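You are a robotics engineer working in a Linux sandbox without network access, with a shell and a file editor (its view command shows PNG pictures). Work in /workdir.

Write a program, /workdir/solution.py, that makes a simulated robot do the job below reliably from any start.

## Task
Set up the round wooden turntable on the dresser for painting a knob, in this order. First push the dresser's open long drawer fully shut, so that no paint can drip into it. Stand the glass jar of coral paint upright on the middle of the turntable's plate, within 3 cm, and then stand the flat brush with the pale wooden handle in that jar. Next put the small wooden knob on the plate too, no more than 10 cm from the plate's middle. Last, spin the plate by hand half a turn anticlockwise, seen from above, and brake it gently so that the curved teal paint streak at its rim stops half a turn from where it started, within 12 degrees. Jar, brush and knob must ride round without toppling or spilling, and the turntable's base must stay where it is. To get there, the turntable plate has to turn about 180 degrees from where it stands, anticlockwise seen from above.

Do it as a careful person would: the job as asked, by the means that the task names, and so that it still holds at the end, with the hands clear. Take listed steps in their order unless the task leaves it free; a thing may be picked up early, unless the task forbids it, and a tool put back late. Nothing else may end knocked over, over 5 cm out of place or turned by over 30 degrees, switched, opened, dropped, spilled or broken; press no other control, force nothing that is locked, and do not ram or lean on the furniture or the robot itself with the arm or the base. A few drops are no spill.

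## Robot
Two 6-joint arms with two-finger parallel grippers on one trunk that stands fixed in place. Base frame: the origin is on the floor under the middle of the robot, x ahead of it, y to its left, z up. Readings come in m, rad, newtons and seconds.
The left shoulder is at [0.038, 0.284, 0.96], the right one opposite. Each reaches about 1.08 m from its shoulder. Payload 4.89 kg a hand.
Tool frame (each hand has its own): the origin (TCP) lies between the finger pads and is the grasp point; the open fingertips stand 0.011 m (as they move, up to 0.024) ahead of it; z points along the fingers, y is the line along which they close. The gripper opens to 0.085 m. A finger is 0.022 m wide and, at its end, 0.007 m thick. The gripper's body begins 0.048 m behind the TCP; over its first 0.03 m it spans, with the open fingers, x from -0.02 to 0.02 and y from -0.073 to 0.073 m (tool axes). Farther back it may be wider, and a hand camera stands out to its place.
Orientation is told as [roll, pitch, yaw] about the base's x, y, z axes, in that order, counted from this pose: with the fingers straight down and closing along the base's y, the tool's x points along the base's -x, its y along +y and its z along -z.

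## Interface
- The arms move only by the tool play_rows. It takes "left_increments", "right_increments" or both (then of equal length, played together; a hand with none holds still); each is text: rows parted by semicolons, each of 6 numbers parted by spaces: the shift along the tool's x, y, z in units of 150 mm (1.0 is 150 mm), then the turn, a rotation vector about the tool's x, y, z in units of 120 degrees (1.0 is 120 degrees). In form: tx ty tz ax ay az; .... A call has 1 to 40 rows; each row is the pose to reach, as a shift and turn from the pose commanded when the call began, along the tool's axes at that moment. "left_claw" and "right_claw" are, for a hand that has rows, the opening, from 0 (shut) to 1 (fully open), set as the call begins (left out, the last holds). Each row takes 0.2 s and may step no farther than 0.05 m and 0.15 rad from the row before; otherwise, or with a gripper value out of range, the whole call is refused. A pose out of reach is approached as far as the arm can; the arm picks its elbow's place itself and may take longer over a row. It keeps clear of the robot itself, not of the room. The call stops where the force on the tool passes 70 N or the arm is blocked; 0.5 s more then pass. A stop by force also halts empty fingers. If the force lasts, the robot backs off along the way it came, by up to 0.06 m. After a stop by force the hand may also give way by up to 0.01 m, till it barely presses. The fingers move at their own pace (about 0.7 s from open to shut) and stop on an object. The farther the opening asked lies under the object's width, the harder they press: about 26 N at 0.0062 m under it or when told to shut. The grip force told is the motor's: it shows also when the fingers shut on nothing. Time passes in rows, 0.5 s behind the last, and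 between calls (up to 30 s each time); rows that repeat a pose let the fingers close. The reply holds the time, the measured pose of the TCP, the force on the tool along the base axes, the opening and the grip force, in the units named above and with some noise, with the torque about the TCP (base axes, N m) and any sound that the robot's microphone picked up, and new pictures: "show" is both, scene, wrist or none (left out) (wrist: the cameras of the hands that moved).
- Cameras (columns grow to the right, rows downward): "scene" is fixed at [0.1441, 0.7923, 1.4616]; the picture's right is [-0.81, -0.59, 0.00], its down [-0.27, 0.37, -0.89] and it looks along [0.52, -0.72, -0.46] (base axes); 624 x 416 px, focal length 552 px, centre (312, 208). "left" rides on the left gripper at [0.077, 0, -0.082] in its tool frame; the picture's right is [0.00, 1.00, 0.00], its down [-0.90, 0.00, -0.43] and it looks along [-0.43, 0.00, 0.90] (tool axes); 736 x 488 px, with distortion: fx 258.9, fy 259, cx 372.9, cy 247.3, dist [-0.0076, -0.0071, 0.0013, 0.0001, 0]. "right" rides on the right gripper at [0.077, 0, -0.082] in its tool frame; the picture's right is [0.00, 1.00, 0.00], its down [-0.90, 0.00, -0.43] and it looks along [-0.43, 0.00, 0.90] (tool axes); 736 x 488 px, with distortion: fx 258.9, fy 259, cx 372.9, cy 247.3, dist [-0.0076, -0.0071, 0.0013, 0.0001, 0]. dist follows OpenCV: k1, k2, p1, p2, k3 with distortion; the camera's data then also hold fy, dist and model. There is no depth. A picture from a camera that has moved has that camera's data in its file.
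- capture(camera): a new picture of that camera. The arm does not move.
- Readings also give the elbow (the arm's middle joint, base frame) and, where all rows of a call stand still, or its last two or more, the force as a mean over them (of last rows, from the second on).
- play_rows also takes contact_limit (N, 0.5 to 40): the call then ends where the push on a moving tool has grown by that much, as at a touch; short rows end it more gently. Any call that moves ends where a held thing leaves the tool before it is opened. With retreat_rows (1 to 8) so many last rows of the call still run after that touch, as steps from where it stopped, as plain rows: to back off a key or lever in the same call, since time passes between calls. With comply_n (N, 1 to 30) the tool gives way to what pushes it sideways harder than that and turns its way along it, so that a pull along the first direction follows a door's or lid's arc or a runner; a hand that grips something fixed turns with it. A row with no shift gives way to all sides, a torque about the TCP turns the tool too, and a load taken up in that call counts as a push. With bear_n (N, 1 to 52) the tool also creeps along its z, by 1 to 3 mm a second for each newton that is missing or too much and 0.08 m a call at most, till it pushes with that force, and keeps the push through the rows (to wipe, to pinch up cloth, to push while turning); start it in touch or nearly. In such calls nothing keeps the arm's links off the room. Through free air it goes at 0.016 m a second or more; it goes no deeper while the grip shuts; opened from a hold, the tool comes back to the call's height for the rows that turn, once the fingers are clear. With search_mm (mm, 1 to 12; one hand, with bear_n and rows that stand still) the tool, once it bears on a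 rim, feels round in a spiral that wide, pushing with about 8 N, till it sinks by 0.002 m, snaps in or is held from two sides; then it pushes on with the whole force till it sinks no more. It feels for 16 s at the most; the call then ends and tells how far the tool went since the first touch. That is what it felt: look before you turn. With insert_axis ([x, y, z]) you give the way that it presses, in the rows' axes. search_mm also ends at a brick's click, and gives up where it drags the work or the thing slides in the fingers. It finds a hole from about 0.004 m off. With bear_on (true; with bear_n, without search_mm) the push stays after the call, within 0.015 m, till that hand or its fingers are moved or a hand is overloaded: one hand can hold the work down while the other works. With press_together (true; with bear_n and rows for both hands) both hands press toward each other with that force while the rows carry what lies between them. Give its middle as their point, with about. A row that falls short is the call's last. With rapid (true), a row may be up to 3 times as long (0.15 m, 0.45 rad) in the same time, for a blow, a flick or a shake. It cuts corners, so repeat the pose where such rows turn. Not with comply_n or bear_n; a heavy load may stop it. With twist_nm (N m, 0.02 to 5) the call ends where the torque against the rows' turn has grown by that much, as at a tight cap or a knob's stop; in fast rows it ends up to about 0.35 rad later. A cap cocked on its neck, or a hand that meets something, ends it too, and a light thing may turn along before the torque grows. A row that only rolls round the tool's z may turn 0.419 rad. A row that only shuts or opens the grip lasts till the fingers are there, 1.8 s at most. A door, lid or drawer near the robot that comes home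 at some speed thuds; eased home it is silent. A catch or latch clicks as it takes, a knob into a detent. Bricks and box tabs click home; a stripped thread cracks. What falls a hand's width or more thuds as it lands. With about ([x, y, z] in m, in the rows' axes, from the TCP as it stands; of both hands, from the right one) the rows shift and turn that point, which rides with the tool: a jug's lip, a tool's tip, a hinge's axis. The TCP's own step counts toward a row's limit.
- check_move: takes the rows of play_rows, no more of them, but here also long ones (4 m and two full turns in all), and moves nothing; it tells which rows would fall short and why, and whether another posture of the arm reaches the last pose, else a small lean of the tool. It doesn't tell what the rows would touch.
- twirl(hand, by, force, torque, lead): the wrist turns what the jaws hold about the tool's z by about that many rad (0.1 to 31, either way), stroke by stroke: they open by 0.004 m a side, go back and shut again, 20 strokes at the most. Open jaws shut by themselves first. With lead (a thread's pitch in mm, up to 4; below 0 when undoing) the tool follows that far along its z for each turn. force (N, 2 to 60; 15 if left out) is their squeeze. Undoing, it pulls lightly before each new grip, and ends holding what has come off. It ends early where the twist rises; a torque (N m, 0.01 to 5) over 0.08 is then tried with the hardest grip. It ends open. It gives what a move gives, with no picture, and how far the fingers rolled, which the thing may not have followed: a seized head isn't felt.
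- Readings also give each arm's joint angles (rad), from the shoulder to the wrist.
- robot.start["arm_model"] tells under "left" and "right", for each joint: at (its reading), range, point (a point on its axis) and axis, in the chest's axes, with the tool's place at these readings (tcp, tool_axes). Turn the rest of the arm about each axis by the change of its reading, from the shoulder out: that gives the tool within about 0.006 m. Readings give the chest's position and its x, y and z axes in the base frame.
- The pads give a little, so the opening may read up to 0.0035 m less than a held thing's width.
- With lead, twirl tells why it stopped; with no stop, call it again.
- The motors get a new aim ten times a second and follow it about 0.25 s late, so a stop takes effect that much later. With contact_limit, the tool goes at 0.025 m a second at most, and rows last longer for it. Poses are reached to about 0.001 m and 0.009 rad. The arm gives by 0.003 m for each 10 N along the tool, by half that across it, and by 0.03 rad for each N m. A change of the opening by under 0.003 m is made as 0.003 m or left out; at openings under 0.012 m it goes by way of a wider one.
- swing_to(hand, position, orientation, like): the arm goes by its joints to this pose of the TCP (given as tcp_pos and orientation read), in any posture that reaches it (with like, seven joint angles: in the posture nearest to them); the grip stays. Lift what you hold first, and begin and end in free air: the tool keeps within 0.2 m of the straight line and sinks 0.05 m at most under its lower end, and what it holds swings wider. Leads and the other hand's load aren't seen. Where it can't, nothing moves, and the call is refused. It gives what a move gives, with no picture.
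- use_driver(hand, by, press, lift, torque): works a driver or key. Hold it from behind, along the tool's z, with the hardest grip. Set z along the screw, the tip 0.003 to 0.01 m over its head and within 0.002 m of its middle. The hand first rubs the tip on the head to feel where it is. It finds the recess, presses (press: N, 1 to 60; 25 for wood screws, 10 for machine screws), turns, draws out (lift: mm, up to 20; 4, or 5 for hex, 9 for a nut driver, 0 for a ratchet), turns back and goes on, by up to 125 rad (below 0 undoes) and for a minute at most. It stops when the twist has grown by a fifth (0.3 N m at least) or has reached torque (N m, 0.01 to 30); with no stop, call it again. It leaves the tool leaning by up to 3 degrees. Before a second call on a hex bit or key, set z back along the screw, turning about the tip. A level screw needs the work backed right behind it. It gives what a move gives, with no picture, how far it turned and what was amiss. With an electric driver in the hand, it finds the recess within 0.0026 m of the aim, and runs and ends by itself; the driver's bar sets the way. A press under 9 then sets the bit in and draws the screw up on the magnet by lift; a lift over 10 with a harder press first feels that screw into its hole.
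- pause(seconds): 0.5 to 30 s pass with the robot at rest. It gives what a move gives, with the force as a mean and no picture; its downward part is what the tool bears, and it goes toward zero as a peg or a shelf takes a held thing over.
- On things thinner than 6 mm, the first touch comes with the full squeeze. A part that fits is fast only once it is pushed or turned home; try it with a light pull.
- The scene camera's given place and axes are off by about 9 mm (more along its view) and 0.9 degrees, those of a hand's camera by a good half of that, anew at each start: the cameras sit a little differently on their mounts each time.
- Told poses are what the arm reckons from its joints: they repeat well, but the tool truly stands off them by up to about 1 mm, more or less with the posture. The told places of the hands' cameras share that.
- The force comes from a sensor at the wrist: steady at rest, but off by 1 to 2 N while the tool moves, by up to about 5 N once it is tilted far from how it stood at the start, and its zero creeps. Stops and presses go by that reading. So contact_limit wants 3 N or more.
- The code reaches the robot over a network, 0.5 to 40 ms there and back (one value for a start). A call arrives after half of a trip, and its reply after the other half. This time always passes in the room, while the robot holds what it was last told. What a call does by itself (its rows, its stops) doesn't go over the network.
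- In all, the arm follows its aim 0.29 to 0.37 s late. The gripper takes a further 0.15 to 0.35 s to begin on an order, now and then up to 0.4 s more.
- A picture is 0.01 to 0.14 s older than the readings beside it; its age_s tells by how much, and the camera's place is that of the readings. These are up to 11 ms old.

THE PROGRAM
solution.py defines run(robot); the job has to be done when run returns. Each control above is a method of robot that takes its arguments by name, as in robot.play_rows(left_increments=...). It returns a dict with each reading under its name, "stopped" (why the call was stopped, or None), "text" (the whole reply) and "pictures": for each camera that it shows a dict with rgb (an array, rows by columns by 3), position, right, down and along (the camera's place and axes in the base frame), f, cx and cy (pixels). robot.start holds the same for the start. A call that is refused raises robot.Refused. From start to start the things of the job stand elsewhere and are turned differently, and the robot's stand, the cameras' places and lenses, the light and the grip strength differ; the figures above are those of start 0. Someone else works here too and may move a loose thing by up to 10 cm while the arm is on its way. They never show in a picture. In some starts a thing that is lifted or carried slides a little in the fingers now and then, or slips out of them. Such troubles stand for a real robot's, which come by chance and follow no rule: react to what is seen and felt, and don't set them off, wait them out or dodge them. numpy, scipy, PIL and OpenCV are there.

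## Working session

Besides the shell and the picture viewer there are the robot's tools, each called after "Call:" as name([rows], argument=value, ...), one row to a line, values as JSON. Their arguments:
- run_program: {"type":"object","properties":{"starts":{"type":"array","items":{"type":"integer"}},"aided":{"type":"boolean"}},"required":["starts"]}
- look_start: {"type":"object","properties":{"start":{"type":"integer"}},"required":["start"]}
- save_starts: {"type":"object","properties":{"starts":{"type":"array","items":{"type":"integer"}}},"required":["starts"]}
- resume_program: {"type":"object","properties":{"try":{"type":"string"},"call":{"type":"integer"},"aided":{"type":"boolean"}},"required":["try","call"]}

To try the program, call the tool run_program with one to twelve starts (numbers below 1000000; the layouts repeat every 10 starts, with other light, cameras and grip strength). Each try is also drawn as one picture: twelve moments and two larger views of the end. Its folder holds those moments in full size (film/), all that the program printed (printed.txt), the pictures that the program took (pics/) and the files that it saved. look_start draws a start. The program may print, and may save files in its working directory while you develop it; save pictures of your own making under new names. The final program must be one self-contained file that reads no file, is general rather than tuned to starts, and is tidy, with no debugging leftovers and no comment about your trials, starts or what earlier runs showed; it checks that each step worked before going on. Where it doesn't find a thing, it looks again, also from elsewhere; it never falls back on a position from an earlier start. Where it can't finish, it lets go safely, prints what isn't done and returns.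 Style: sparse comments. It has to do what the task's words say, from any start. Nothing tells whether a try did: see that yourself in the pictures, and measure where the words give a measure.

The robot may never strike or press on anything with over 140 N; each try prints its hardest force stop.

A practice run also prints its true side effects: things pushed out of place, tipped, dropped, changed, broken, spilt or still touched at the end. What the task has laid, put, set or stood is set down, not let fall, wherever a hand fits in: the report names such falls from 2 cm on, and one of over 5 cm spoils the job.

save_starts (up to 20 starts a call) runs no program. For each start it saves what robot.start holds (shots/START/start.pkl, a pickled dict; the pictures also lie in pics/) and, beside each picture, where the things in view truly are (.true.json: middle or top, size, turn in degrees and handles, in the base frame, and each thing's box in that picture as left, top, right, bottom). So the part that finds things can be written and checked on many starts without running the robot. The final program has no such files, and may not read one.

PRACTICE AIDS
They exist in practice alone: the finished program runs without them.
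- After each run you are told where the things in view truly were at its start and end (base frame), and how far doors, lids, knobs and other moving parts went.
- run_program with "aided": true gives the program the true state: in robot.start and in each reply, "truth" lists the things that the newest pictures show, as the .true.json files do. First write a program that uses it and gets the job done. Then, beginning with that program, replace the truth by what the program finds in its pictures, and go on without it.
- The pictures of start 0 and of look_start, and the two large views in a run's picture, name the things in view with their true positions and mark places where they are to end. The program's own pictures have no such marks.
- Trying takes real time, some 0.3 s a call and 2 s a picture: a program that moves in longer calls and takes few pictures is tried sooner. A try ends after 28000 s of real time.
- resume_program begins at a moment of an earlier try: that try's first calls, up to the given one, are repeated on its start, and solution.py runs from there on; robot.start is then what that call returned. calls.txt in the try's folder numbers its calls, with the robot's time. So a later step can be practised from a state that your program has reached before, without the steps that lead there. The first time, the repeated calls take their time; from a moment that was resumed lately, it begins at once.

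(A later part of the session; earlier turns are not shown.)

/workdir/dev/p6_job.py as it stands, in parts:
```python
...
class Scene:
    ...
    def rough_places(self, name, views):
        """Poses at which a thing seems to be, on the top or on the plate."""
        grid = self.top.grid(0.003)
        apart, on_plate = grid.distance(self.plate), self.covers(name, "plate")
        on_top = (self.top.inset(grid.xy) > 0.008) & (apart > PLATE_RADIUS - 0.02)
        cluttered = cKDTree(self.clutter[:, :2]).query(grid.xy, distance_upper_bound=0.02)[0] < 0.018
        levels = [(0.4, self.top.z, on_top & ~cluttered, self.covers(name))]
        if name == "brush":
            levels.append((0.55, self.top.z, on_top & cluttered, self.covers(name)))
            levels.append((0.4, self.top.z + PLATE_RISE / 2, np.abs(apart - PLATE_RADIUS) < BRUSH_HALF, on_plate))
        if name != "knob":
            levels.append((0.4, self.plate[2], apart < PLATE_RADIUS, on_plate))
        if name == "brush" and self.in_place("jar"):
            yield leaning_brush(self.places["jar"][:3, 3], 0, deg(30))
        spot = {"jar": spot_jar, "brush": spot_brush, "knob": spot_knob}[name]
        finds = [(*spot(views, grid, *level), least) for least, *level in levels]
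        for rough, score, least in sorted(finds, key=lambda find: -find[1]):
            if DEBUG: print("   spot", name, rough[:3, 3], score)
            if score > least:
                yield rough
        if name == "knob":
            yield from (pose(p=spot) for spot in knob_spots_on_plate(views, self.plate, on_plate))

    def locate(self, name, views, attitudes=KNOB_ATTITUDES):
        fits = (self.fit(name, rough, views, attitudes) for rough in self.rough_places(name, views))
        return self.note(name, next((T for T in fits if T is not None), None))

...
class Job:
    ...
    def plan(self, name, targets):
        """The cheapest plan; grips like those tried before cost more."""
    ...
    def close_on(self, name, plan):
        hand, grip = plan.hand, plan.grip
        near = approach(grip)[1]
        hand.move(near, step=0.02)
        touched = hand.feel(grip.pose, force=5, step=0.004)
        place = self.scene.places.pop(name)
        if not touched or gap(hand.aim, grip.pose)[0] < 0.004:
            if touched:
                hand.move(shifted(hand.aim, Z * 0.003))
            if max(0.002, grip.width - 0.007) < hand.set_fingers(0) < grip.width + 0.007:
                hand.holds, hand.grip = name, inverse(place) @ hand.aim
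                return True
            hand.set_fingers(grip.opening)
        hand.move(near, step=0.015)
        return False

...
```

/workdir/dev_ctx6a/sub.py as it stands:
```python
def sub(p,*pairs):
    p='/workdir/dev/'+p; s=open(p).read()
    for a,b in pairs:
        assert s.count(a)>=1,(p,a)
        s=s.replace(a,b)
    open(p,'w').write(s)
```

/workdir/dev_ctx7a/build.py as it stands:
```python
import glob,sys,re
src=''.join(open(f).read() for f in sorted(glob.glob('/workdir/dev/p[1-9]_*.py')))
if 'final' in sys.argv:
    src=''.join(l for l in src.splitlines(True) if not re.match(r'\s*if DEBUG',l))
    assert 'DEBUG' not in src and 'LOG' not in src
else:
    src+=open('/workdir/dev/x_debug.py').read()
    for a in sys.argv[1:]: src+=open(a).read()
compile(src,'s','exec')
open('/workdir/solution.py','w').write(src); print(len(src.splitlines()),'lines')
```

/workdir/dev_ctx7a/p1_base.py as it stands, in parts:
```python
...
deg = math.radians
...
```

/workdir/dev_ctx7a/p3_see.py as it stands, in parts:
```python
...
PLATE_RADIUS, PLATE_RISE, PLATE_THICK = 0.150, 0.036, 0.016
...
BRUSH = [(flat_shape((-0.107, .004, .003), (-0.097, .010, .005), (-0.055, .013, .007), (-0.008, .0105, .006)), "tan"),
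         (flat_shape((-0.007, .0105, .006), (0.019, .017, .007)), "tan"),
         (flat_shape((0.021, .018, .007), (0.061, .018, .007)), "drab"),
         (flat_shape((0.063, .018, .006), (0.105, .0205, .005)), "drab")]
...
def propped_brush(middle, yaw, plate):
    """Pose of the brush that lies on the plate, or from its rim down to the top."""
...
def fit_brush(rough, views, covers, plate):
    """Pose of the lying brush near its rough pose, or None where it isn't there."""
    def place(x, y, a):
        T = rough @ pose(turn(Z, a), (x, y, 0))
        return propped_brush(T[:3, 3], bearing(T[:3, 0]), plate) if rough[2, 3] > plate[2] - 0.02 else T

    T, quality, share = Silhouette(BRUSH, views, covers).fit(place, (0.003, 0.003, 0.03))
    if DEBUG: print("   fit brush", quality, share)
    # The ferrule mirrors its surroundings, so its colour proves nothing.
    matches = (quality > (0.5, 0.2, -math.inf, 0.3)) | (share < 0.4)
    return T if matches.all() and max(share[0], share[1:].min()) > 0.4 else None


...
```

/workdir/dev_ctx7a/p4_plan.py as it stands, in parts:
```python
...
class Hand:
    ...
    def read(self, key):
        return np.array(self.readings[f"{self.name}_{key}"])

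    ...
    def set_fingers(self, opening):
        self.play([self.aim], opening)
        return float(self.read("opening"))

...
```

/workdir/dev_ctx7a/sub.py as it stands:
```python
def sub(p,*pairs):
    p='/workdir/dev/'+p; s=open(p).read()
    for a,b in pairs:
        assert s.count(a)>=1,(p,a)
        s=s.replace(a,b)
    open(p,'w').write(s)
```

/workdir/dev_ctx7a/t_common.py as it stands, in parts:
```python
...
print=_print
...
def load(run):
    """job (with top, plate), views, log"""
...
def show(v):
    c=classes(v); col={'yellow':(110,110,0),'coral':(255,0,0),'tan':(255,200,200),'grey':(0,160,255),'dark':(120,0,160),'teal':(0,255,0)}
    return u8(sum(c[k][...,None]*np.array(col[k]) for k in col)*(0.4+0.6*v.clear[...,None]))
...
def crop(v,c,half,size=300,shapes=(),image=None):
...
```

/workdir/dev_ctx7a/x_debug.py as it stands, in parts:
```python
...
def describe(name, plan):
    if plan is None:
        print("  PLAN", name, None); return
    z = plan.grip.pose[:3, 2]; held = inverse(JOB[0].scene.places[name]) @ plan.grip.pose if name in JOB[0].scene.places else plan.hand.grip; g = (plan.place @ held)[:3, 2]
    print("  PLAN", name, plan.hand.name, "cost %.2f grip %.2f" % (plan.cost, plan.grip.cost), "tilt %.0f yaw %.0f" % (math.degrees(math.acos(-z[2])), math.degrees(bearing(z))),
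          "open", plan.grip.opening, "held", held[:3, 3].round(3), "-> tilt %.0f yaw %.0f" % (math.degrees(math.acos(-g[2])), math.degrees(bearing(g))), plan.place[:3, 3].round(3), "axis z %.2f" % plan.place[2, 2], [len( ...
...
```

```bash
cd /workdir/dev && python3 - <<'E'
from sub import sub
sub('p6_job.py',('''            if max(0.002, grip.width - 0.007) < hand.set_fingers(0) < grip.width + 0.007:
''','''            if grip.width - (0.007 if name == "knob" else 0.0035) < hand.set_fingers(0) < grip.width + 0.007:
'''))
E
grep -v "^     \." ../runs/019_start215/trace.txt | cut -c1-170 | sed -n '36,200p' | grep -v "pic " | head -90; cat x_debug.py | head -70
```

```text
  set down jar [0.     0.     6.0741]
  plate [-1.  0.  0.]
   fit jar [0.9616] [1.]
  FOUND jar [ 0.765 -0.     0.983] -27 0
Done: stand the jar on the plate
  PLAN brush None
  PLAN brush right cost 2.12 grip 1.06 tilt 33 yaw -17 open 0.045 held [-0.011  0.     0.02 ] -> tilt 33 yaw -20 [ 0.912 -0.223  0.913] axis z 1.00 [2, 1, 2]
   fit brush [0.9513 0.9593 0.9911 0.9746] [1.     1.     1.0013 0.8765]
  FOUND brush [ 1.002 -0.147  0.913] 163 0
   fit brush [0.9593 0.9591 0.9914 1.0112] [0.9993 0.9905 0.8361 0.4837]
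  FOUND brush [ 0.999 -0.145  0.913] 162 0
  set down brush [0.     0.     0.1481]
  PLAN brush right cost 1.10 grip 0.59 tilt 12 yaw -20 open 0.047 held [-0.042  0.     0.019] -> tilt 71 yaw -9 [ 0.795 -0.005  1.042] axis z 0.52 [1, 30]
   fit brush [0.9578 0.9624 0.9004 0.8233] [0.9999 0.9999 1.0048 0.882 ]
  FOUND brush [ 0.914 -0.223  0.913] 162 0
   fit brush [0.9441 0.9303 0.6832 0.9691] [0.9987 0.987  0.9056 0.8015]
  FOUND brush [ 0.913 -0.222  0.913] 162 0
Trying again: the brush slipped out of the fingers.
   brush in jar 222.0 38.0 [ 0.6994 -0.0779  1.0298] [-1.2399] [0.0411]
   spot brush [ 0.9963 -0.07    0.9308] 0.415
   fit brush [ 0.9831 -0.0415  0.8377  0.9033] [0.9197 0.9837 1.0425 0.9029]
   spot brush [ 1.0863 -0.082   0.9128] 0.408
   fit brush [ 0.6141 -0.4821  0.9776  1.    ] [1.     0.9877 0.9923 1.0003]
   spot brush [ 0.8493 -0.361   0.9128] 0.363
   spot brush [ 0.6303 -0.019   0.9488] 0.306
  FOUND brush None None
   brush in jar 216.0 38.0 [ 0.7037 -0.0972  1.0282] [55.4105] [-0.0432]
   spot brush [ 0.9963 -0.07    0.9308] 0.404
   fit brush [ 0.9831 -0.0415  0.8377  0.9033] [0.9197 0.9837 1.0425 0.9029]
   spot brush [ 1.0893 -0.085   0.9128] 0.394
   spot brush [ 0.8523 -0.367   0.9128] 0.366
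   spot brush [ 0.6273 -0.019   0.9488] 0.304
  FOUND brush None None
   brush in jar 216.0 38.0 [ 0.7037 -0.0972  1.0282] [55.4105] [-0.0432]
   spot brush [ 1.0863 -0.082   0.9128] 0.393
   spot brush [ 0.9963 -0.07    0.9308] 0.354
   spot brush [ 0.6303 -0.019   0.9488] 0.305
   spot brush [ 0.8133 -0.301   0.9128] 0.034
  FOUND brush None None
   brush in jar 216.0 38.0 [ 0.7037 -0.0972  1.0282] [55.4105] [-0.0432]
   spot brush [ 1.0893 -0.076   0.9128] 0.419
   fit brush [ 0.4653 -0.0522  0.8752  1.    ] [1.0002 0.9354 0.8871 0.7393]
   spot brush [ 0.9933 -0.07    0.9308] 0.348
   spot brush [ 0.6303 -0.019   0.9488] 0.305
   spot brush [ 0.8523 -0.367   0.9128] 0.016
  FOUND brush None None
   brush in jar 222.0 38.0 [ 0.7027 -0.0918  1.0277] [32.009] [-0.0256]
   spot brush [ 1.0893 -0.076   0.9128] 0.416
   fit brush [ 0.4653 -0.0522  0.8752  1.    ] [1.0002 0.9354 0.8871 0.7393]
   spot brush [ 0.9933 -0.079   0.9308] 0.343
   spot brush [ 0.6303 -0.019   0.9488] 0.303
   spot brush [ 0.8133 -0.301   0.9128] 0.026
  FOUND brush None None
   brush in jar 222.0 38.0 [ 0.743  -0.0466  1.0238] [-1.0017] [0.1886]
   spot brush [ 1.0893 -0.076   0.9128] 0.418
   fit brush [0.4878 0.3184 0.7878 1.    ] [1.0038 0.9756 0.995  0.9202]
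   spot brush [ 0.9933 -0.079   0.9308] 0.356
   spot brush [ 0.6303 -0.019   0.9488] 0.299
   spot brush [ 0.8133 -0.301   0.9128] 0.018
  FOUND brush None None
   brush in jar 216.0 38.0 [ 0.7428 -0.0448  1.0203] [22.9977] [-0.022]
   spot brush [ 1.0893 -0.076   0.9128] 0.414
   fit brush [0.5096 0.006  0.7747 1.0066] [0.9996 0.9826 0.9935 0.949 ]
   spot brush [ 0.9933 -0.073   0.9308] 0.364
   spot brush [ 0.6303 -0.019   0.9488] 0.299
   spot brush [ 0.8133 -0.301   0.9128] 0.021
  FOUND brush None None
   brush in jar 216.0 38.0 [ 0.7428 -0.0448  1.0203] [22.9977] [-0.022]
   spot brush [ 1.0893 -0.076   0.9128] 0.414
   fit brush [0.5096 0.006  0.7747 1.0066] [0.9996 0.9826 0.9935 0.949 ]
   spot brush [ 0.9933 -0.073   0.9308] 0.362
   spot brush [ 0.6303 -0.022   0.9488] 0.299
   spot brush [ 0.8133 -0.301   0.9128] 0.025
  FOUND brush None None
Traceback (most recent call last):
  File "solution.py", line 1862, in run
    steps[0][1]()
    ~~~~~~~~~~~^^
  File "solution.py", line 1856, in <lambda>
    ("stand the brush in the jar", lambda: job.arrange("jar", "brush")),
                                           ~~~~~~~~~~~^^^^^^^^^^^^^^^^
  File "solution.py", line 1719, in arrange
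    self.search(missing[0])
    ~~~~~~~~~~~^^^^^^^^^^^^
  File "solution.py", line 1452, in search
    raise Trouble(f"the {name} is nowhere to be seen")
<run_path>.Trouble: the brush is nowhere to be seen
Stopped: the brush is nowhere to be seen. Not done: stand the brush in the jar; put the knob on the plate; spin the plate half a turn; see that jar, brush and knob still 
  cpu 73.038


DEBUG = True
LOG = []
import pickle, sys, io, time, traceback
np.set_printoptions(precision=4, suppress=True, linewidth=200)
_run = run
_out = open("trace.txt", "w")
_print = print
def print(*a):
    a = [round(float(v), 3) if isinstance(v, (float, np.floating)) else v for v in a]
    _print(*a, file=_out, flush=True)
    if not str(a[0]).startswith("  ") and not str(a[0]).startswith("Done"):
        _print(*a)
JOB = []
TRUE = {}
NAMES = {"jar": "mixing jar", "knob": "wooden knob", "brush": "flat brush"}
def record(hand, reply):
    truth = {t["name"]: t for t in reply.get("truth") or []}
    TRUE.update({k: dict(v, at=len(LOG)) for k, v in truth.items()})
    j = JOB[0]
    pic = dict(reply["pictures"][hand.name]); pic["rgb"] = np.asarray(pic["rgb"], np.uint8)
    LOG.append(dict(hand=hand.name, pic=pic, opening=float(hand.read("opening")), time=hand.readings["time"], tcp=hand.tcp, truth=truth,
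                    places={k: v.copy() for k, v in j.scene.places.items()}, holds={h.name: (h.holds, h.grip, h.aim) for h in j.hands}, caller=[f.name for f in traceback.extract_stack()[-9:-2]]))
    print("    pic", len(LOG) - 1, hand.name, LOG[-1]["caller"][-3:])
def compare(name, T):
    t = TRUE.get(NAMES[name])
    if T is None:
        print("  FOUND", name, None, t and (t["centre"], t["yaw"], t["tilt"])); return
    c = apply(T, [0, 0, {"jar": 0.0425, "knob": 0.015, "brush": 0}[name]])
    print("  FOUND", name, c.round(3), round(math.degrees(bearing(T[:3, 0]))), round(math.degrees(math.acos(np.clip(T[2, 2], -1, 1)))),
          *(("err", ((c - t["centre"]) * 1000).round(0), "true yaw/tilt", t["yaw"], t["tilt"], "pic", t["at"]) if t else ()))
def describe(name, plan):
    if plan is None:
        print("  PLAN", name, None); return
    z = plan.grip.pose[:3, 2]; held = inverse(JOB[0].scene.places[name]) @ plan.grip.pose if name in JOB[0].scene.places else plan.hand.grip; g = (plan.place @ held)[:3, 2]
    print("  PLAN", name, plan.hand.name, "cost %.2f grip %.2f" % (plan.cost, plan.grip.cost), "tilt %.0f yaw %.0f" % (math.degrees(math.acos(-z[2])), math.degrees(bearing(z))),
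          "open", plan.grip.opening, "held", held[:3, 3].round(3), "-> tilt %.0f yaw %.0f" % (math.degrees(math.acos(-g[2])), math.degrees(bearing(g))), plan.place[:3, 3].round(3), "axis z %.2f" % plan.place[2, 2], [len(l) for l in plan.legs])
def run(robot):
    t = time.process_time()
    try:
        _run(robot)
    finally:
        pickle.dump(LOG, open("log.pkl", "wb"))
        j = JOB[0]
        s = j.scene
        if s.top:
            pickle.dump(dict(mounts=j.mounts, top=(s.top.frame, s.top.depth, s.top.width), plate=s.plate, clutter=s.clutter, marks=s.marks), open("cal.pkl", "wb"))
        print("  cpu", time.process_time() - t)
```

```bash
cd /workdir/dev && cat > t21.py <<'E'
from t_common import *
from PIL import Image
j,V,L=load('019_start215'); S=j.scene
idx=[i for i,l in enumerate(L) if 'search' in l['caller']]
print(idx); S.places=dict(L[idx[0]]['places']); S.places.pop('brush',None)
views=[V[i] for i in idx]
T=propped_brush(np.array([0.981,-0.074,0]),deg(178),S.plate); print(T[:3,3], math.degrees(math.asin(T[2,0])))
ims=[]
for v in views[:8]:
    ims.append(np.vstack([crop(v,T[:3,3],0.15,300,[(T,BRUSH,(0,255,0))]),crop(v,T[:3,3],0.15,300,image=show(v))]))
Image.fromarray(np.vstack([np.hstack(ims[:4]),np.hstack(ims[4:8])])).save('/tmp/a.png')
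E
OMP_NUM_THREADS=1 python3 t21.py
```

```text
[20, 21, 22, 23, 24, 25, 26, 27, 28, 29, 30, 31, 32, 33, 34, 35]
[ 0.981  -0.074   0.9324] 10.57470685212121
```

View /tmp/a.png

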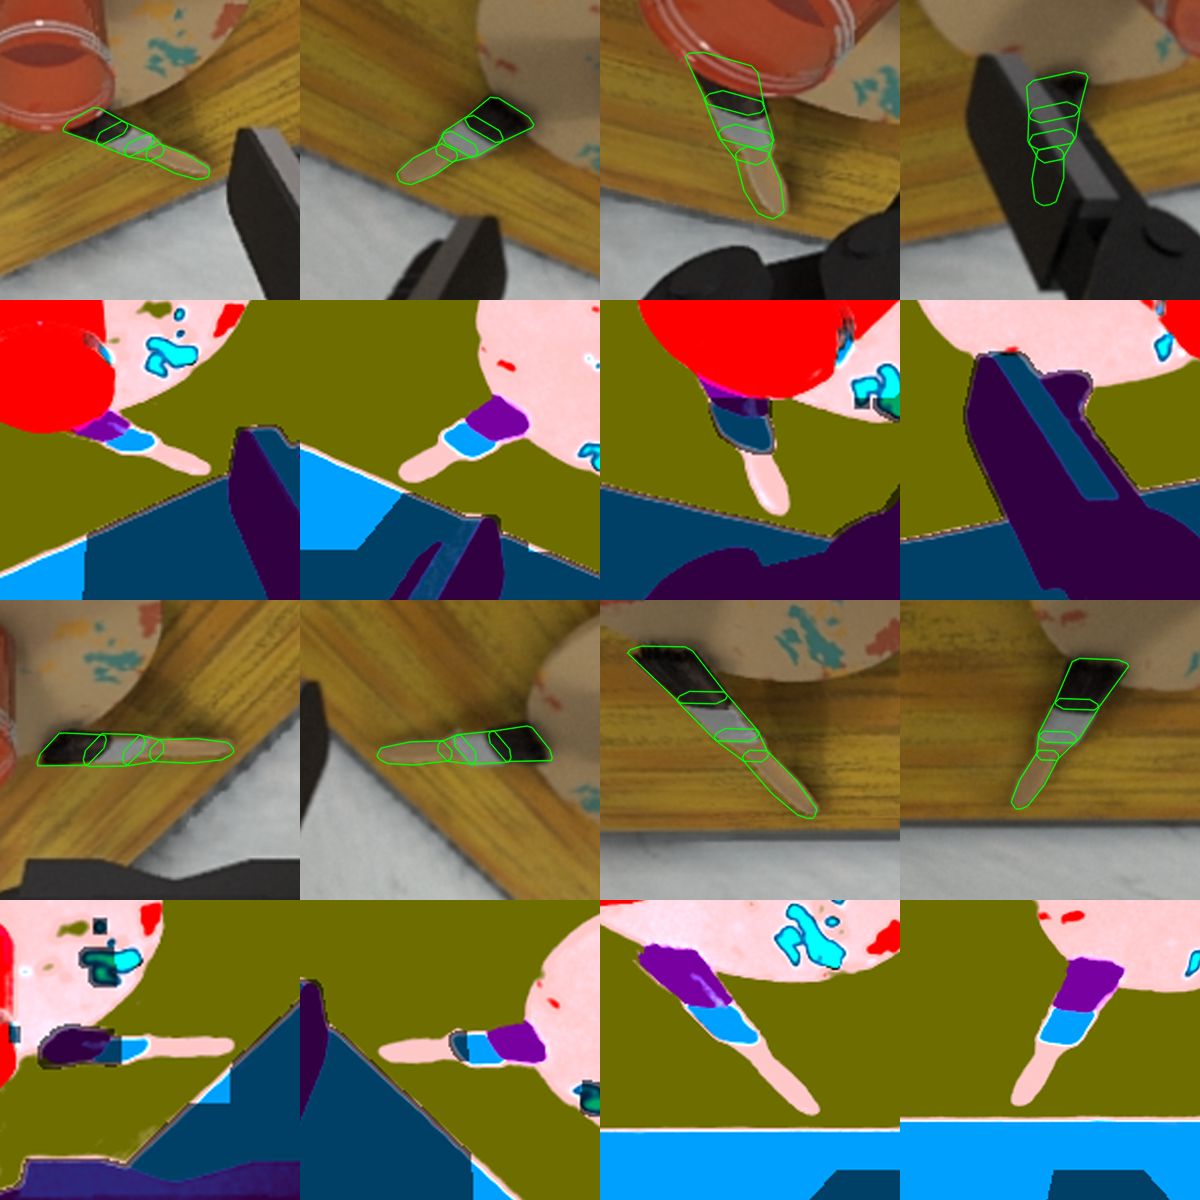

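```bash
cd /workdir/runs && python3 - <<'E'
import glob,re
acc=[];rej=[]
for f in sorted(glob.glob('/workdir/runs/0[12]*_start*/trace.txt')):
    L=open(f).read().splitlines()
    for i,l in enumerate(L):
        m=re.match(r'\s+fit brush \[(.*?)\] \[(.*?)\]',l)
        if m:
            q=[float(v) for v in m.group(1).split()]; s=[float(v) for v in m.group(2).split()]
            if len(q)!=4: continue
            ok=L[i+1].startswith('  FOUND brush [')
            (acc if ok else rej).append((q,s,f.split('/')[-2],L[i+1][:110]))
print(len(acc),len(rej))
print('accepted, weakest handle'); 
for a in sorted([a for a in acc if a[1][0]>=.4],key=lambda a:a[0][0])[:10]: print(*a)
print('accepted, weakest neck'); 
for a in sorted([a for a in acc if a[1][1]>=.4],key=lambda a:a[0][1])[:6]: print(*a)
print('rejected')
for a in rej: print(*a)
E
```

```text
317 18
accepted, weakest handle
[0.7644, 0.4123, 0.6796, 0.9564] [0.9243, 1.0035, 1.001, 0.9889] 019_start135   FOUND brush [ 1.006 -0.148  0.912] 163 0
[0.772, 0.8281, 0.6381, 0.8565] [0.6275, 0.994, 0.9917, 1.0076] 011_start6   FOUND brush [ 0.855 -0.083  0.914] -79 0 err [-0.  2.  1.] true yaw/tilt -80.0 0 pic 19
[0.7819, 0.4698, 0.7835, 0.9345] [1.0197, 0.9497, 1.0308, 0.9795] 016_start115   FOUND brush [ 1.003 -0.147  0.913] 162 0
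[0.7928, 0.7959, 0.6802, 0.864] [0.8771, 1.029, 0.9989, 1.0003] 013_start0   FOUND brush [ 0.909 -0.088  0.913] -84 0 err [2. 3. 0.] true yaw/tilt -85.0 0 pic 31
[0.7932, 0.8827, 0.6659, 0.8311] [0.8716, 0.9957, 1.0002, 1.0003] 013_start0   FOUND brush [ 0.909 -0.088  0.913] -84 0 err [2. 3. 0.] true yaw/tilt -85.0 0 pic 34
[0.7964, 0.7995, 0.6411, 0.884] [0.8612, 1.0292, 1.0096, 0.9973] 013_start0   FOUND brush [ 0.908 -0.087  0.913] -84 0 err [1. 4. 0.] true yaw/tilt -85.0 0 pic 28
[0.7966, 0.8408, 0.6306, 0.8748] [0.8827, 1.0178, 1.0075, 0.987] 013_start0   FOUND brush [ 0.909 -0.088  0.913] -85 0 err [2. 3. 0.] true yaw/tilt -85.0 0 pic 37
[0.8022, 0.7654, 0.6488, 0.8796] [0.8771, 1.0482, 0.997, 1.0015] 013_start0   FOUND brush [ 0.908 -0.087  0.913] -84 0 err [1. 4. 0.] true yaw/tilt -85.0 0 pic 40
[0.8028, 0.7909, 0.6269, 0.8888] [0.8614, 1.0389, 1.0041, 0.9991] 013_start0   FOUND brush [ 0.908 -0.087  0.913] -84 0 err [1. 4. 0.] true yaw/tilt -85.0 0 pic 25
[0.8029, 0.8177, 0.6226, 0.8706] [0.8533, 1.0191, 1.0122, 1.0014] 013_start0   FOUND brush [ 0.908 -0.087  0.913] -84 0 err [1. 4. 0.] true yaw/tilt -85.0 0 pic 43
accepted, weakest neck
[0.9301, 0.1865, 0.9555, 0.9801] [0.9514, 1.0151, 1.0538, 0.8649] 013_start5   FOUND brush [ 1.001 -0.143  0.912] 175 0 err [ 2. -1. -1.] true yaw/tilt 175.0 0 pic 21
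[0.8286, 0.3161, 0.7715, 0.9162] [1.0002, 1.0001, 1.0001, 1.0001] 019_start135   FOUND brush [ 1.01  -0.137  0.912] 161 0
[0.9235, 0.3165, 0.8456, 0.9659] [0.988, 0.9992, 1.0004, 0.8791] 019_start205   FOUND brush [ 1.001 -0.147  0.913] 163 0
[0.9336, 0.3302, 0.8885, 0.9851] [1.0, 1.0002, 1.0, 0.9609] 014_start105   FOUND brush [ 1.002 -0.147  0.913] 162 0
[0.8781, 0.3408, 0.8323, 0.97] [0.9269, 0.9996, 0.9981, 0.8796] 016_start125   FOUND brush [ 1.002 -0.147  0.912] 163 0
[0.9347, 0.3433, 0.8784, 0.9711] [1.0, 0.9996, 1.0002, 1.0] 019_start5765   FOUND brush [ 0.991 -0.159  0.913] 161 0
rejected
[0.9373, 0.9177, 0.2114, 0.7855] [0.9999, 1.0, 1.0001, 0.9994] 013_start0   FOUND brush None ([0.907, -0.091, 0.913], -85.0, 0)
[0.9253, 0.9358, 0.1906, 0.7973] [0.9998, 1.0, 0.9998, 1.0006] 013_start0   FOUND brush None ([0.907, -0.091, 0.913], -85.0, 0)
[0.9386, 0.9394, 0.2229, 0.8204] [1.0003, 1.0003, 0.8715, 0.6459] 013_start0   FOUND brush None ([0.907, -0.091, 0.913], -85.0, 0)
[0.948, 0.9309, 0.2076, 0.8195] [1.0001, 0.9999, 0.8692, 0.6709] 013_start0   FOUND brush None ([0.907, -0.091, 0.913], -85.0, 0)
[0.946, 0.948, 0.1913, 0.7796] [0.9999, 1.0007, 0.8833, 0.6764] 013_start0   FOUND brush None ([0.907, -0.091, 0.913], -85.0, 0)
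[0.935, 0.9366, 0.2007, 0.7887] [1.0002, 1.0004, 1.0002, 1.0007] 013_start0   FOUND brush None ([0.907, -0.091, 0.913], -85.0, 0)
[1.0057, 0.9156, -0.1281, 0.6783] [1.0008, 0.9979, 0.9999, 0.9852] 014_start109   FOUND brush None None
[0.9864, 0.9199, -0.1228, 0.6925] [0.9996, 1.0001, 0.999, 0.9907] 014_start109   FOUND brush None None
[0.0, 0.9647, 0.7256, 0.8275] [0.0, 1.0, 1.0, 0.9731] 015_start2   FOUND brush None ([0.87, -0.179, 0.913], -16.0, 0)
[0.9831, -0.0415, 0.8377, 0.9033] [0.9197, 0.9837, 1.0425, 0.9029] 019_start215    spot brush [ 1.0863 -0.082   0.9128] 0.408
[0.6141, -0.4821, 0.9776, 1.0] [1.0, 0.9877, 0.9923, 1.0003] 019_start215    spot brush [ 0.8493 -0.361   0.9128] 0.363
[0.9831, -0.0415, 0.8377, 0.9033] [0.9197, 0.9837, 1.0425, 0.9029] 019_start215    spot brush [ 1.0893 -0.085   0.9128] 0.394
[0.4653, -0.0522, 0.8752, 1.0] [1.0002, 0.9354, 0.8871, 0.7393] 019_start215    spot brush [ 0.9933 -0.07    0.9308] 0.348
[0.4653, -0.0522, 0.8752, 1.0] [1.0002, 0.9354, 0.8871, 0.7393] 019_start215    spot brush [ 0.9933 -0.079   0.9308] 0.343
[0.4878, 0.3184, 0.7878, 1.0] [1.0038, 0.9756, 0.995, 0.9202] 019_start215    spot brush [ 0.9933 -0.079   0.9308] 0.356
[0.5096, 0.006, 0.7747, 1.0066] [0.9996, 0.9826, 0.9935, 0.949] 019_start215    spot brush [ 0.9933 -0.073   0.9308] 0.364
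[0.5096, 0.006, 0.7747, 1.0066] [0.9996, 0.9826, 0.9935, 0.949] 019_start215    spot brush [ 0.9933 -0.073   0.9308] 0.362
[0.3511, 0.1116, -0.2995, 0.0126] [0.9996, 0.9073, 0.6958, 0.4132] 020_start7   FOUND brush None ([0.823, -0.139, 0.924], 94.0, 90)
```

```bash
cd /workdir/dev && python3 - <<'E'
from sub import sub
sub('p3_see.py',('''    # The ferrule mirrors its surroundings, so its colour proves nothing.
    matches = (quality > (0.5, 0.2, -math.inf, 0.3)) | (share < 0.4)
''','''    # The ferrule mirrors its surroundings and may hide the handle's neck.
    matches = (quality > (0.65, -0.3, -math.inf, 0.3)) | (share < 0.4)
'''))
sub('p6_job.py',('''            levels.append((0.4, self.top.z + PLATE_RISE / 2,''','''            levels.append((0.3, self.top.z + PLATE_RISE / 2,'''))
E
cat > t21.py <<'E'
from t_common import *
j,V,L=load('019_start215'); S=j.scene
idx=[i for i,l in enumerate(L) if 'search' in l['caller']]
S.places=dict(L[idx[0]]['places']); S.places.pop('brush',None)
for h in j.hands: h.aim=h.home
for n in (2,4,8,16):
    print('views',n); S.places.pop('brush',None); S.locate('brush',[V[i] for i in idx[:n]])
for n,targets in enumerate(j.targets('brush')):
    p=j.plan('brush',targets); describe('brush',p)
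    if p: break
E
OMP_NUM_THREADS=1 python3 t21.py; python3 build.py
```

```text
views 2
   brush in jar 222.0 38.0 [ 0.6994 -0.0779  1.0298] [-1.2399] [0.0411]
   spot brush [ 0.9963 -0.07    0.9308] 0.4147563
   fit brush [ 0.9831 -0.0415  0.8377  0.9033] [0.9197 0.9837 1.0425 0.9029]
  FOUND brush [ 0.982 -0.073  0.932] 177 11
views 4
   brush in jar 216.0 38.0 [ 0.7037 -0.0972  1.0282] [55.4105] [-0.0432]
   spot brush [ 0.9963 -0.07    0.9308] 0.403776
   fit brush [ 0.9831 -0.0415  0.8377  0.9033] [0.9197 0.9837 1.0425 0.9029]
  FOUND brush [ 0.982 -0.073  0.932] 177 11
views 8
   brush in jar 216.0 38.0 [ 0.7037 -0.0972  1.0282] [55.4105] [-0.0432]
   spot brush [ 1.0893 -0.076   0.9128] 0.41932815
   fit brush [ 0.4653 -0.0522  0.8752  1.    ] [1.0002 0.9354 0.8871 0.7393]
   spot brush [ 0.9933 -0.07    0.9308] 0.34759784
   fit brush [0.789  0.0842 0.8846 0.9372] [0.9769 0.883  0.9758 0.9748]
  FOUND brush [ 0.983 -0.073  0.932] 177 10
views 16
   brush in jar 216.0 38.0 [ 0.7428 -0.0448  1.0203] [22.9977] [-0.022]
   spot brush [ 1.0893 -0.076   0.9128] 0.41383836
   fit brush [0.5096 0.006  0.7747 1.0066] [0.9996 0.9826 0.9935 0.949 ]
   spot brush [ 0.9933 -0.073   0.9308] 0.3623013
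   fit brush [0.7795 0.1065 0.8875 0.9436] [0.9844 0.927  0.9843 0.9839]
  FOUND brush [ 0.983 -0.073  0.932] 177 10
  PLAN brush None
  PLAN brush right cost 2.67 grip 1.46 tilt 23 yaw -3 open 0.059 held [0.044 0.    0.016] -> tilt 33 yaw -20 [ 0.912 -0.223  0.913] axis z 1.00 [2, 1, 2]
1923 lines
```

Call:
run_program(starts=[215,5765,135,225,305,315,325,335])

```text
start 215: the program ran to its end; ended at 255 s after 139 calls; force stops 0; side effects: none; picture: runs/023_start215/film.png
truly, at the start (base frame, m): middle dresser drawer middle [0.738, 0.0, 0.544], slid to 0.1 (shut 0.0, open 0.3); mixing jar middle [1.046, 0.356, 0.948], turned 51.0 degrees; turntable top [0.76, 0.0, 0.941], turned -90.0 degrees; flat brush middle [0.998, -0.147, 0.913], turned 163.0 degrees; wooden knob middle [0.764, 0.272, 0.92], turned 82.0 degrees; turntable plate middle [0.76, 0.0, 0.933], turned to -0.0 degrees (shut 0.0, open 360.0)
truly, at the end (base frame, m): middle dresser drawer middle [0.838, 0.0, 0.544], slid to -0.0 (shut 0.0, open 0.3); mixing jar middle [0.76, -0.001, 0.984], turned -158.0 degrees; turntable top [0.76, 0.0, 0.941], turned 91.0 degrees; flat brush middle [0.724, 0.003, 1.034], turned -6.0 degrees; wooden knob middle [0.828, -0.041, 0.956], turned -116.0 degrees; turntable plate middle [0.76, 0.0, 0.933], turned to 181.5 degrees (shut 0.0, open 360.0)
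truly, parts that move: middle dresser drawer slides from 0 (shut) to 300 (open) mm: 100 at the start, -0 to 100 on the way, -0 at the end; turntable plate turns from 0 (shut) to 360 (open) degrees: -0 at the start, -0 to 181.5 on the way, 181.5 at the end; right top drawer pull turns from 0 (shut) to 100 (open) degrees: 0 at the start, 0 to 0 on the way, 0 at the end; left top drawer pull turns from 0 (shut) to 100 (open) degrees: 0 at the start, 0 to 0 on the way, 0 at the end; left top dresser drawer slides from 0 (shut) to 300 (open) mm: 0 at the start, 0 to 0 on the way, 0 at the end; right top dresser drawer slides from 0 (shut) to 300 (open) mm: 0 at the start, 0 to 0 on the way, 0 at the end; right middle drawer pull turns from 0 (shut) to 100 (open) degrees: 0 at the start, 0 to 0 on the way, 0 at the end; left middle drawer pull turns from 0 (shut) to 100 (open) degrees: 0 at the start, 0 to 0 on the way, 0 at the end

start 5765: the program ran to its end; ended at 260 s after 143 calls; force stops 0; side effects: none; picture: runs/023_start5765/film.png
truly, at the start (base frame, m): middle dresser drawer middle [0.738, 0.0, 0.544], slid to 0.1 (shut 0.0, open 0.3); mixing jar middle [1.046, 0.356, 0.948], turned 51.0 degrees; turntable top [0.76, 0.0, 0.941], turned -90.0 degrees; flat brush middle [0.998, -0.147, 0.913], turned 163.0 degrees; wooden knob middle [0.764, 0.272, 0.92], turned 82.0 degrees; turntable plate middle [0.76, 0.0, 0.933], turned to -0.0 degrees (shut 0.0, open 360.0)
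truly, at the end (base frame, m): middle dresser drawer middle [0.838, 0.0, 0.544], slid to -0.0 (shut 0.0, open 0.3); mixing jar middle [0.761, -0.001, 0.984], turned -160.0 degrees; turntable top [0.76, 0.0, 0.941], turned 90.0 degrees; flat brush middle [0.729, 0.017, 1.034], turned -30.0 degrees; wooden knob middle [0.826, -0.04, 0.956], turned -118.0 degrees; turntable plate middle [0.76, 0.0, 0.933], turned to 180.2 degrees (shut 0.0, open 360.0)
truly, parts that move: middle dresser drawer slides from 0 (shut) to 300 (open) mm: 100 at the start, -0 to 100 on the way, -0 at the end; turntable plate turns from 0 (shut) to 360 (open) degrees: -0 at the start, -0 to 180.2 on the way, 180.2 at the end; left top drawer pull turns from 0 (shut) to 100 (open) degrees: 0 at the start, 0 to 0 on the way, 0 at the end; right top drawer pull turns from 0 (shut) to 100 (open) degrees: 0 at the start, 0 to 0 on the way, 0 at the end; right top dresser drawer slides from 0 (shut) to 300 (open) mm: 0 at the start, 0 to 0 on the way, 0 at the end; left top dresser drawer slides from 0 (shut) to 300 (open) mm: 0 at the start, 0 to 0 on the way, 0 at the end; left middle drawer pull turns from 0 (shut) to 100 (open) degrees: 0 at the start, 0 to 0 on the way, 0 at the end; right middle drawer pull turns from 0 (shut) to 100 (open) degrees: 0 at the start, 0 to 0 on the way, 0 at the end

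start 135: the program ran to its end; ended at 264 s after 140 calls; force stops 0; side effects: none; picture: runs/023_start135/film.png
truly, at the start (base frame, m): middle dresser drawer middle [0.738, 0.0, 0.544], slid to 0.1 (shut 0.0, open 0.3); mixing jar middle [1.046, 0.356, 0.948], turned 51.0 degrees; turntable top [0.76, 0.0, 0.941], turned -90.0 degrees; flat brush middle [0.998, -0.147, 0.913], turned 163.0 degrees; wooden knob middle [0.764, 0.272, 0.92], turned 82.0 degrees; turntable plate middle [0.76, 0.0, 0.933], turned to -0.0 degrees (shut 0.0, open 360.0)
truly, at the end (base frame, m): middle dresser drawer middle [0.838, 0.0, 0.544], slid to -0.0 (shut 0.0, open 0.3); mixing jar middle [0.761, -0.003, 0.984], turned -160.0 degrees; turntable top [0.76, 0.0, 0.941], turned 90.0 degrees; flat brush middle [0.728, 0.014, 1.034], turned -27.0 degrees; wooden knob middle [0.828, -0.042, 0.956], turned -117.0 degrees; turntable plate middle [0.76, 0.0, 0.933], turned to 179.7 degrees (shut 0.0, open 360.0)
truly, parts that move: middle dresser drawer slides from 0 (shut) to 300 (open) mm: 100 at the start, -0 to 100 on the way, -0 at the end; turntable plate turns from 0 (shut) to 360 (open) degrees: -0 at the start, -0.2 to 180 on the way, 179.7 at the end; left top drawer pull turns from 0 (shut) to 100 (open) degrees: 0 at the start, 0 to 0 on the way, 0 at the end; right top drawer pull turns from 0 (shut) to 100 (open) degrees: 0 at the start, 0 to 0 on the way, 0 at the end; right top dresser drawer slides from 0 (shut) to 300 (open) mm: 0 at the start, 0 to 0 on the way, 0 at the end; left top dresser drawer slides from 0 (shut) to 300 (open) mm: 0 at the start, 0 to 0 on the way, 0 at the end; left middle drawer pull turns from 0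 (shut) to 100 (open) degrees: 0 at the start, 0 to 0 on the way, 0 at the end; right middle drawer pull turns from 0 (shut) to 100 (open) degrees: 0 at the start, 0 to 0 on the way, 0 at the end

start 225: the program ran to its end; ended at 276 s after 154 calls; force stops 0; side effects: none; picture: runs/023_start225/film.png
truly, at the start (base frame, m): middle dresser drawer middle [0.738, 0.0, 0.544], slid to 0.1 (shut 0.0, open 0.3); mixing jar middle [1.046, 0.356, 0.948], turned 51.0 degrees; turntable top [0.76, 0.0, 0.941], turned -90.0 degrees; flat brush middle [0.998, -0.147, 0.913], turned 163.0 degrees; wooden knob middle [0.764, 0.272, 0.92], turned 82.0 degrees; turntable plate middle [0.76, 0.0, 0.933], turned to -0.0 degrees (shut 0.0, open 360.0)
truly, at the end (base frame, m): middle dresser drawer middle [0.838, 0.0, 0.544], slid to -0.0 (shut 0.0, open 0.3); mixing jar middle [0.763, -0.002, 0.984], turned -164.0 degrees; turntable top [0.76, 0.0, 0.941], turned 90.0 degrees; flat brush middle [0.731, 0.013, 1.034], turned -26.0 degrees; wooden knob middle [0.829, -0.04, 0.956], turned -117.0 degrees; turntable plate middle [0.76, 0.0, 0.933], turned to 180.0 degrees (shut 0.0, open 360.0)
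truly, parts that move: middle dresser drawer slides from 0 (shut) to 300 (open) mm: 100 at the start, -0 to 100 on the way, -0 at the end; turntable plate turns from 0 (shut) to 360 (open) degrees: -0 at the start, -0.1 to 180 on the way, 180 at the end; left top drawer pull turns from 0 (shut) to 100 (open) degrees: 0 at the start, 0 to 0 on the way, 0 at the end; right top drawer pull turns from 0 (shut) to 100 (open) degrees: 0 at the start, 0 to 0 on the way, 0 at the end; left top dresser drawer slides from 0 (shut) to 300 (open) mm: 0 at the start, 0 to 0 on the way, 0 at the end; right top dresser drawer slides from 0 (shut) to 300 (open) mm: 0 at the start, 0 to 0 on the way, 0 at the end; right middle drawer pull turns from 0 (shut) to 100 (open) degrees: 0 at the start, 0 to 0 on the way, 0 at the end; left middle drawer pull turns from 0 (shut) to 100 (open) degrees: 0 at the start, 0 to 0 on the way, 0 at the end

start 305: the program ran to its end; ended at 258 s after 139 calls; force stops 0; side effects: none; picture: runs/023_start305/film.png
truly, at the start (base frame, m): middle dresser drawer middle [0.738, 0.0, 0.544], slid to 0.1 (shut 0.0, open 0.3); mixing jar middle [1.046, 0.356, 0.948], turned 51.0 degrees; turntable top [0.76, 0.0, 0.941], turned -90.0 degrees; flat brush middle [0.998, -0.147, 0.913], turned 163.0 degrees; wooden knob middle [0.764, 0.272, 0.92], turned 82.0 degrees; turntable plate middle [0.76, 0.0, 0.933], turned to -0.0 degrees (shut 0.0, open 360.0)
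truly, at the end (base frame, m): middle dresser drawer middle [0.838, 0.0, 0.544], slid to -0.0 (shut 0.0, open 0.3); mixing jar middle [0.761, -0.002, 0.984], turned -163.0 degrees; turntable top [0.76, 0.0, 0.941], turned 90.0 degrees; flat brush middle [0.729, 0.015, 1.034], turned -28.0 degrees; wooden knob middle [0.825, -0.043, 0.956], turned -118.0 degrees; turntable plate middle [0.76, 0.0, 0.933], turned to 180.3 degrees (shut 0.0, open 360.0)
truly, parts that move: middle dresser drawer slides from 0 (shut) to 300 (open) mm: 100 at the start, -0 to 100 on the way, -0 at the end; turntable plate turns from 0 (shut) to 360 (open) degrees: -0 at the start, -0 to 180.6 on the way, 180.3 at the end; left top drawer pull turns from 0 (shut) to 100 (open) degrees: 0 at the start, 0 to 0 on the way, 0 at the end; right top drawer pull turns from 0 (shut) to 100 (open) degrees: 0 at the start, 0 to 0 on the way, 0 at the end; left top dresser drawer slides from 0 (shut) to 300 (open) mm: 0 at the start, 0 to 0 on the way, 0 at the end; right top dresser drawer slides from 0 (shut) to 300 (open) mm: 0 at the start, 0 to 0 on the way, 0 at the end; left middle drawer pull turns from 0 (shut) to 100 (open) degrees: 0 at the start, 0 to 0 on the way, 0 at the end; right middle drawer pull turns from 0 (shut) to 100 (open) degrees: 0 at the start, 0 to 0 on the way, 0 at the end

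start 315: the program ran to its end; ended at 261 s after 139 calls; force stops 0; side effects: none; picture: runs/023_start315/film.png
truly, at the start (base frame, m): middle dresser drawer middle [0.738, 0.0, 0.544], slid to 0.1 (shut 0.0, open 0.3); mixing jar middle [1.046, 0.356, 0.948], turned 51.0 degrees; turntable top [0.76, 0.0, 0.941], turned -90.0 degrees; flat brush middle [0.998, -0.147, 0.913], turned 163.0 degrees; wooden knob middle [0.764, 0.272, 0.92], turned 82.0 degrees; turntable plate middle [0.76, 0.0, 0.933], turned to -0.0 degrees (shut 0.0, open 360.0)
truly, at the end (base frame, m): middle dresser drawer middle [0.838, 0.0, 0.544], slid to -0.0 (shut 0.0, open 0.3); mixing jar middle [0.76, -0.003, 0.984], turned -159.0 degrees; turntable top [0.76, 0.0, 0.941], turned 90.0 degrees; flat brush middle [0.727, 0.013, 1.034], turned -24.0 degrees; wooden knob middle [0.826, -0.042, 0.956], turned -117.0 degrees; turntable plate middle [0.76, 0.0, 0.933], turned to 180.4 degrees (shut 0.0, open 360.0)
truly, parts that move: middle dresser drawer slides from 0 (shut) to 300 (open) mm: 100 at the start, -0 to 100 on the way, -0 at the end; turntable plate turns from 0 (shut) to 360 (open) degrees: -0 at the start, -0 to 180.4 on the way, 180.4 at the end; right top drawer pull turns from 0 (shut) to 100 (open) degrees: 0 at the start, 0 to 0 on the way, 0 at the end; left top drawer pull turns from 0 (shut) to 100 (open) degrees: 0 at the start, 0 to 0 on the way, 0 at the end; left top dresser drawer slides from 0 (shut) to 300 (open) mm: 0 at the start, 0 to 0 on the way, 0 at the end; right top dresser drawer slides from 0 (shut) to 300 (open) mm: 0 at the start, 0 to 0 on the way, 0 at the end; left middle drawer pull turns from 0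 (shut) to 100 (open) degrees: 0 at the start, 0 to 0.1 on the way, 0 at the end; right middle drawer pull turns from 0 (shut) to 100 (open) degrees: 0 at the start, 0 to 0.1 on the way, 0 at the end

start 325: the program ran to its end; ended at 261 s after 141 calls; force stops 0; side effects: none; picture: runs/023_start325/film.png
truly, at the start (base frame, m): middle dresser drawer middle [0.738, 0.0, 0.544], slid to 0.1 (shut 0.0, open 0.3); mixing jar middle [1.046, 0.356, 0.948], turned 51.0 degrees; turntable top [0.76, 0.0, 0.941], turned -90.0 degrees; flat brush middle [0.998, -0.147, 0.913], turned 163.0 degrees; wooden knob middle [0.764, 0.272, 0.92], turned 82.0 degrees; turntable plate middle [0.76, 0.0, 0.933], turned to -0.0 degrees (shut 0.0, open 360.0)
truly, at the end (base frame, m): middle dresser drawer middle [0.838, 0.0, 0.544], slid to -0.0 (shut 0.0, open 0.3); mixing jar middle [0.762, -0.003, 0.984], turned -164.0 degrees; turntable top [0.76, 0.0, 0.941], turned 88.0 degrees; flat brush middle [0.73, 0.013, 1.034], turned -27.0 degrees; wooden knob middle [0.824, -0.046, 0.956], turned -120.0 degrees; turntable plate middle [0.76, 0.0, 0.933], turned to 178.0 degrees (shut 0.0, open 360.0)
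truly, parts that move: middle dresser drawer slides from 0 (shut) to 300 (open) mm: 100 at the start, -0 to 100 on the way, -0 at the end; turntable plate turns from 0 (shut) to 360 (open) degrees: -0 at the start, -0 to 178 on the way, 178 at the end; right top drawer pull turns from 0 (shut) to 100 (open) degrees: 0 at the start, 0 to 0 on the way, 0 at the end; left top drawer pull turns from 0 (shut) to 100 (open) degrees: 0 at the start, 0 to 0 on the way, 0 at the end; left top dresser drawer slides from 0 (shut) to 300 (open) mm: 0 at the start, 0 to 0 on the way, 0 at the end; right top dresser drawer slides from 0 (shut) to 300 (open) mm: 0 at the start, 0 to 0 on the way, 0 at the end; left middle drawer pull turns from 0 (shut) to 100 (open) degrees: 0 at the start, 0 to 0 on the way, 0 at the end; right middle drawer pull turns from 0 (shut) to 100 (open) degrees: 0 at the start, 0 to 0 on the way, 0 at the end

start 335: the program ran to its end; ended at 262 s after 141 calls; force stops 0; side effects: none; picture: runs/023_start335/film.png
truly, at the start (base frame, m): middle dresser drawer middle [0.738, 0.0, 0.544], slid to 0.1 (shut 0.0, open 0.3); mixing jar middle [1.046, 0.356, 0.948], turned 51.0 degrees; turntable top [0.76, 0.0, 0.941], turned -90.0 degrees; flat brush middle [0.998, -0.147, 0.913], turned 163.0 degrees; wooden knob middle [0.764, 0.272, 0.92], turned 82.0 degrees; turntable plate middle [0.76, 0.0, 0.933], turned to -0.0 degrees (shut 0.0, open 360.0)
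truly, at the end (base frame, m): middle dresser drawer middle [0.838, 0.0, 0.544], slid to -0.0 (shut 0.0, open 0.3); mixing jar middle [0.755, 0.003, 0.984], turned -157.0 degrees; turntable top [0.76, 0.0, 0.941], turned 90.0 degrees; flat brush middle [0.722, 0.02, 1.034], turned -28.0 degrees; wooden knob middle [0.828, -0.04, 0.956], turned -117.0 degrees; turntable plate middle [0.76, 0.0, 0.933], turned to 180.0 degrees (shut 0.0, open 360.0)
truly, parts that move: middle dresser drawer slides from 0 (shut) to 300 (open) mm: 100 at the start, -0 to 100 on the way, -0 at the end; turntable plate turns from 0 (shut) to 360 (open) degrees: -0 at the start, -0 to 180 on the way, 180 at the end; right top drawer pull turns from 0 (shut) to 100 (open) degrees: 0 at the start, 0 to 0 on the way, 0 at the end; left top drawer pull turns from 0 (shut) to 100 (open) degrees: 0 at the start, 0 to 0 on the way, 0 at the end; right top dresser drawer slides from 0 (shut) to 300 (open) mm: 0 at the start, 0 to 0 on the way, 0 at the end; left top dresser drawer slides from 0 (shut) to 300 (open) mm: 0 at the start, 0 to 0 on the way, 0 at the end; left middle drawer pull turns from 0 (shut) to 100 (open) degrees: 0 at the start, 0 to 0 on the way, 0 at the end; right middle drawer pull turns from 0 (shut) to 100 (open) degrees: 0 at the start, 0 to 0 on the way, 0 at the end
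```

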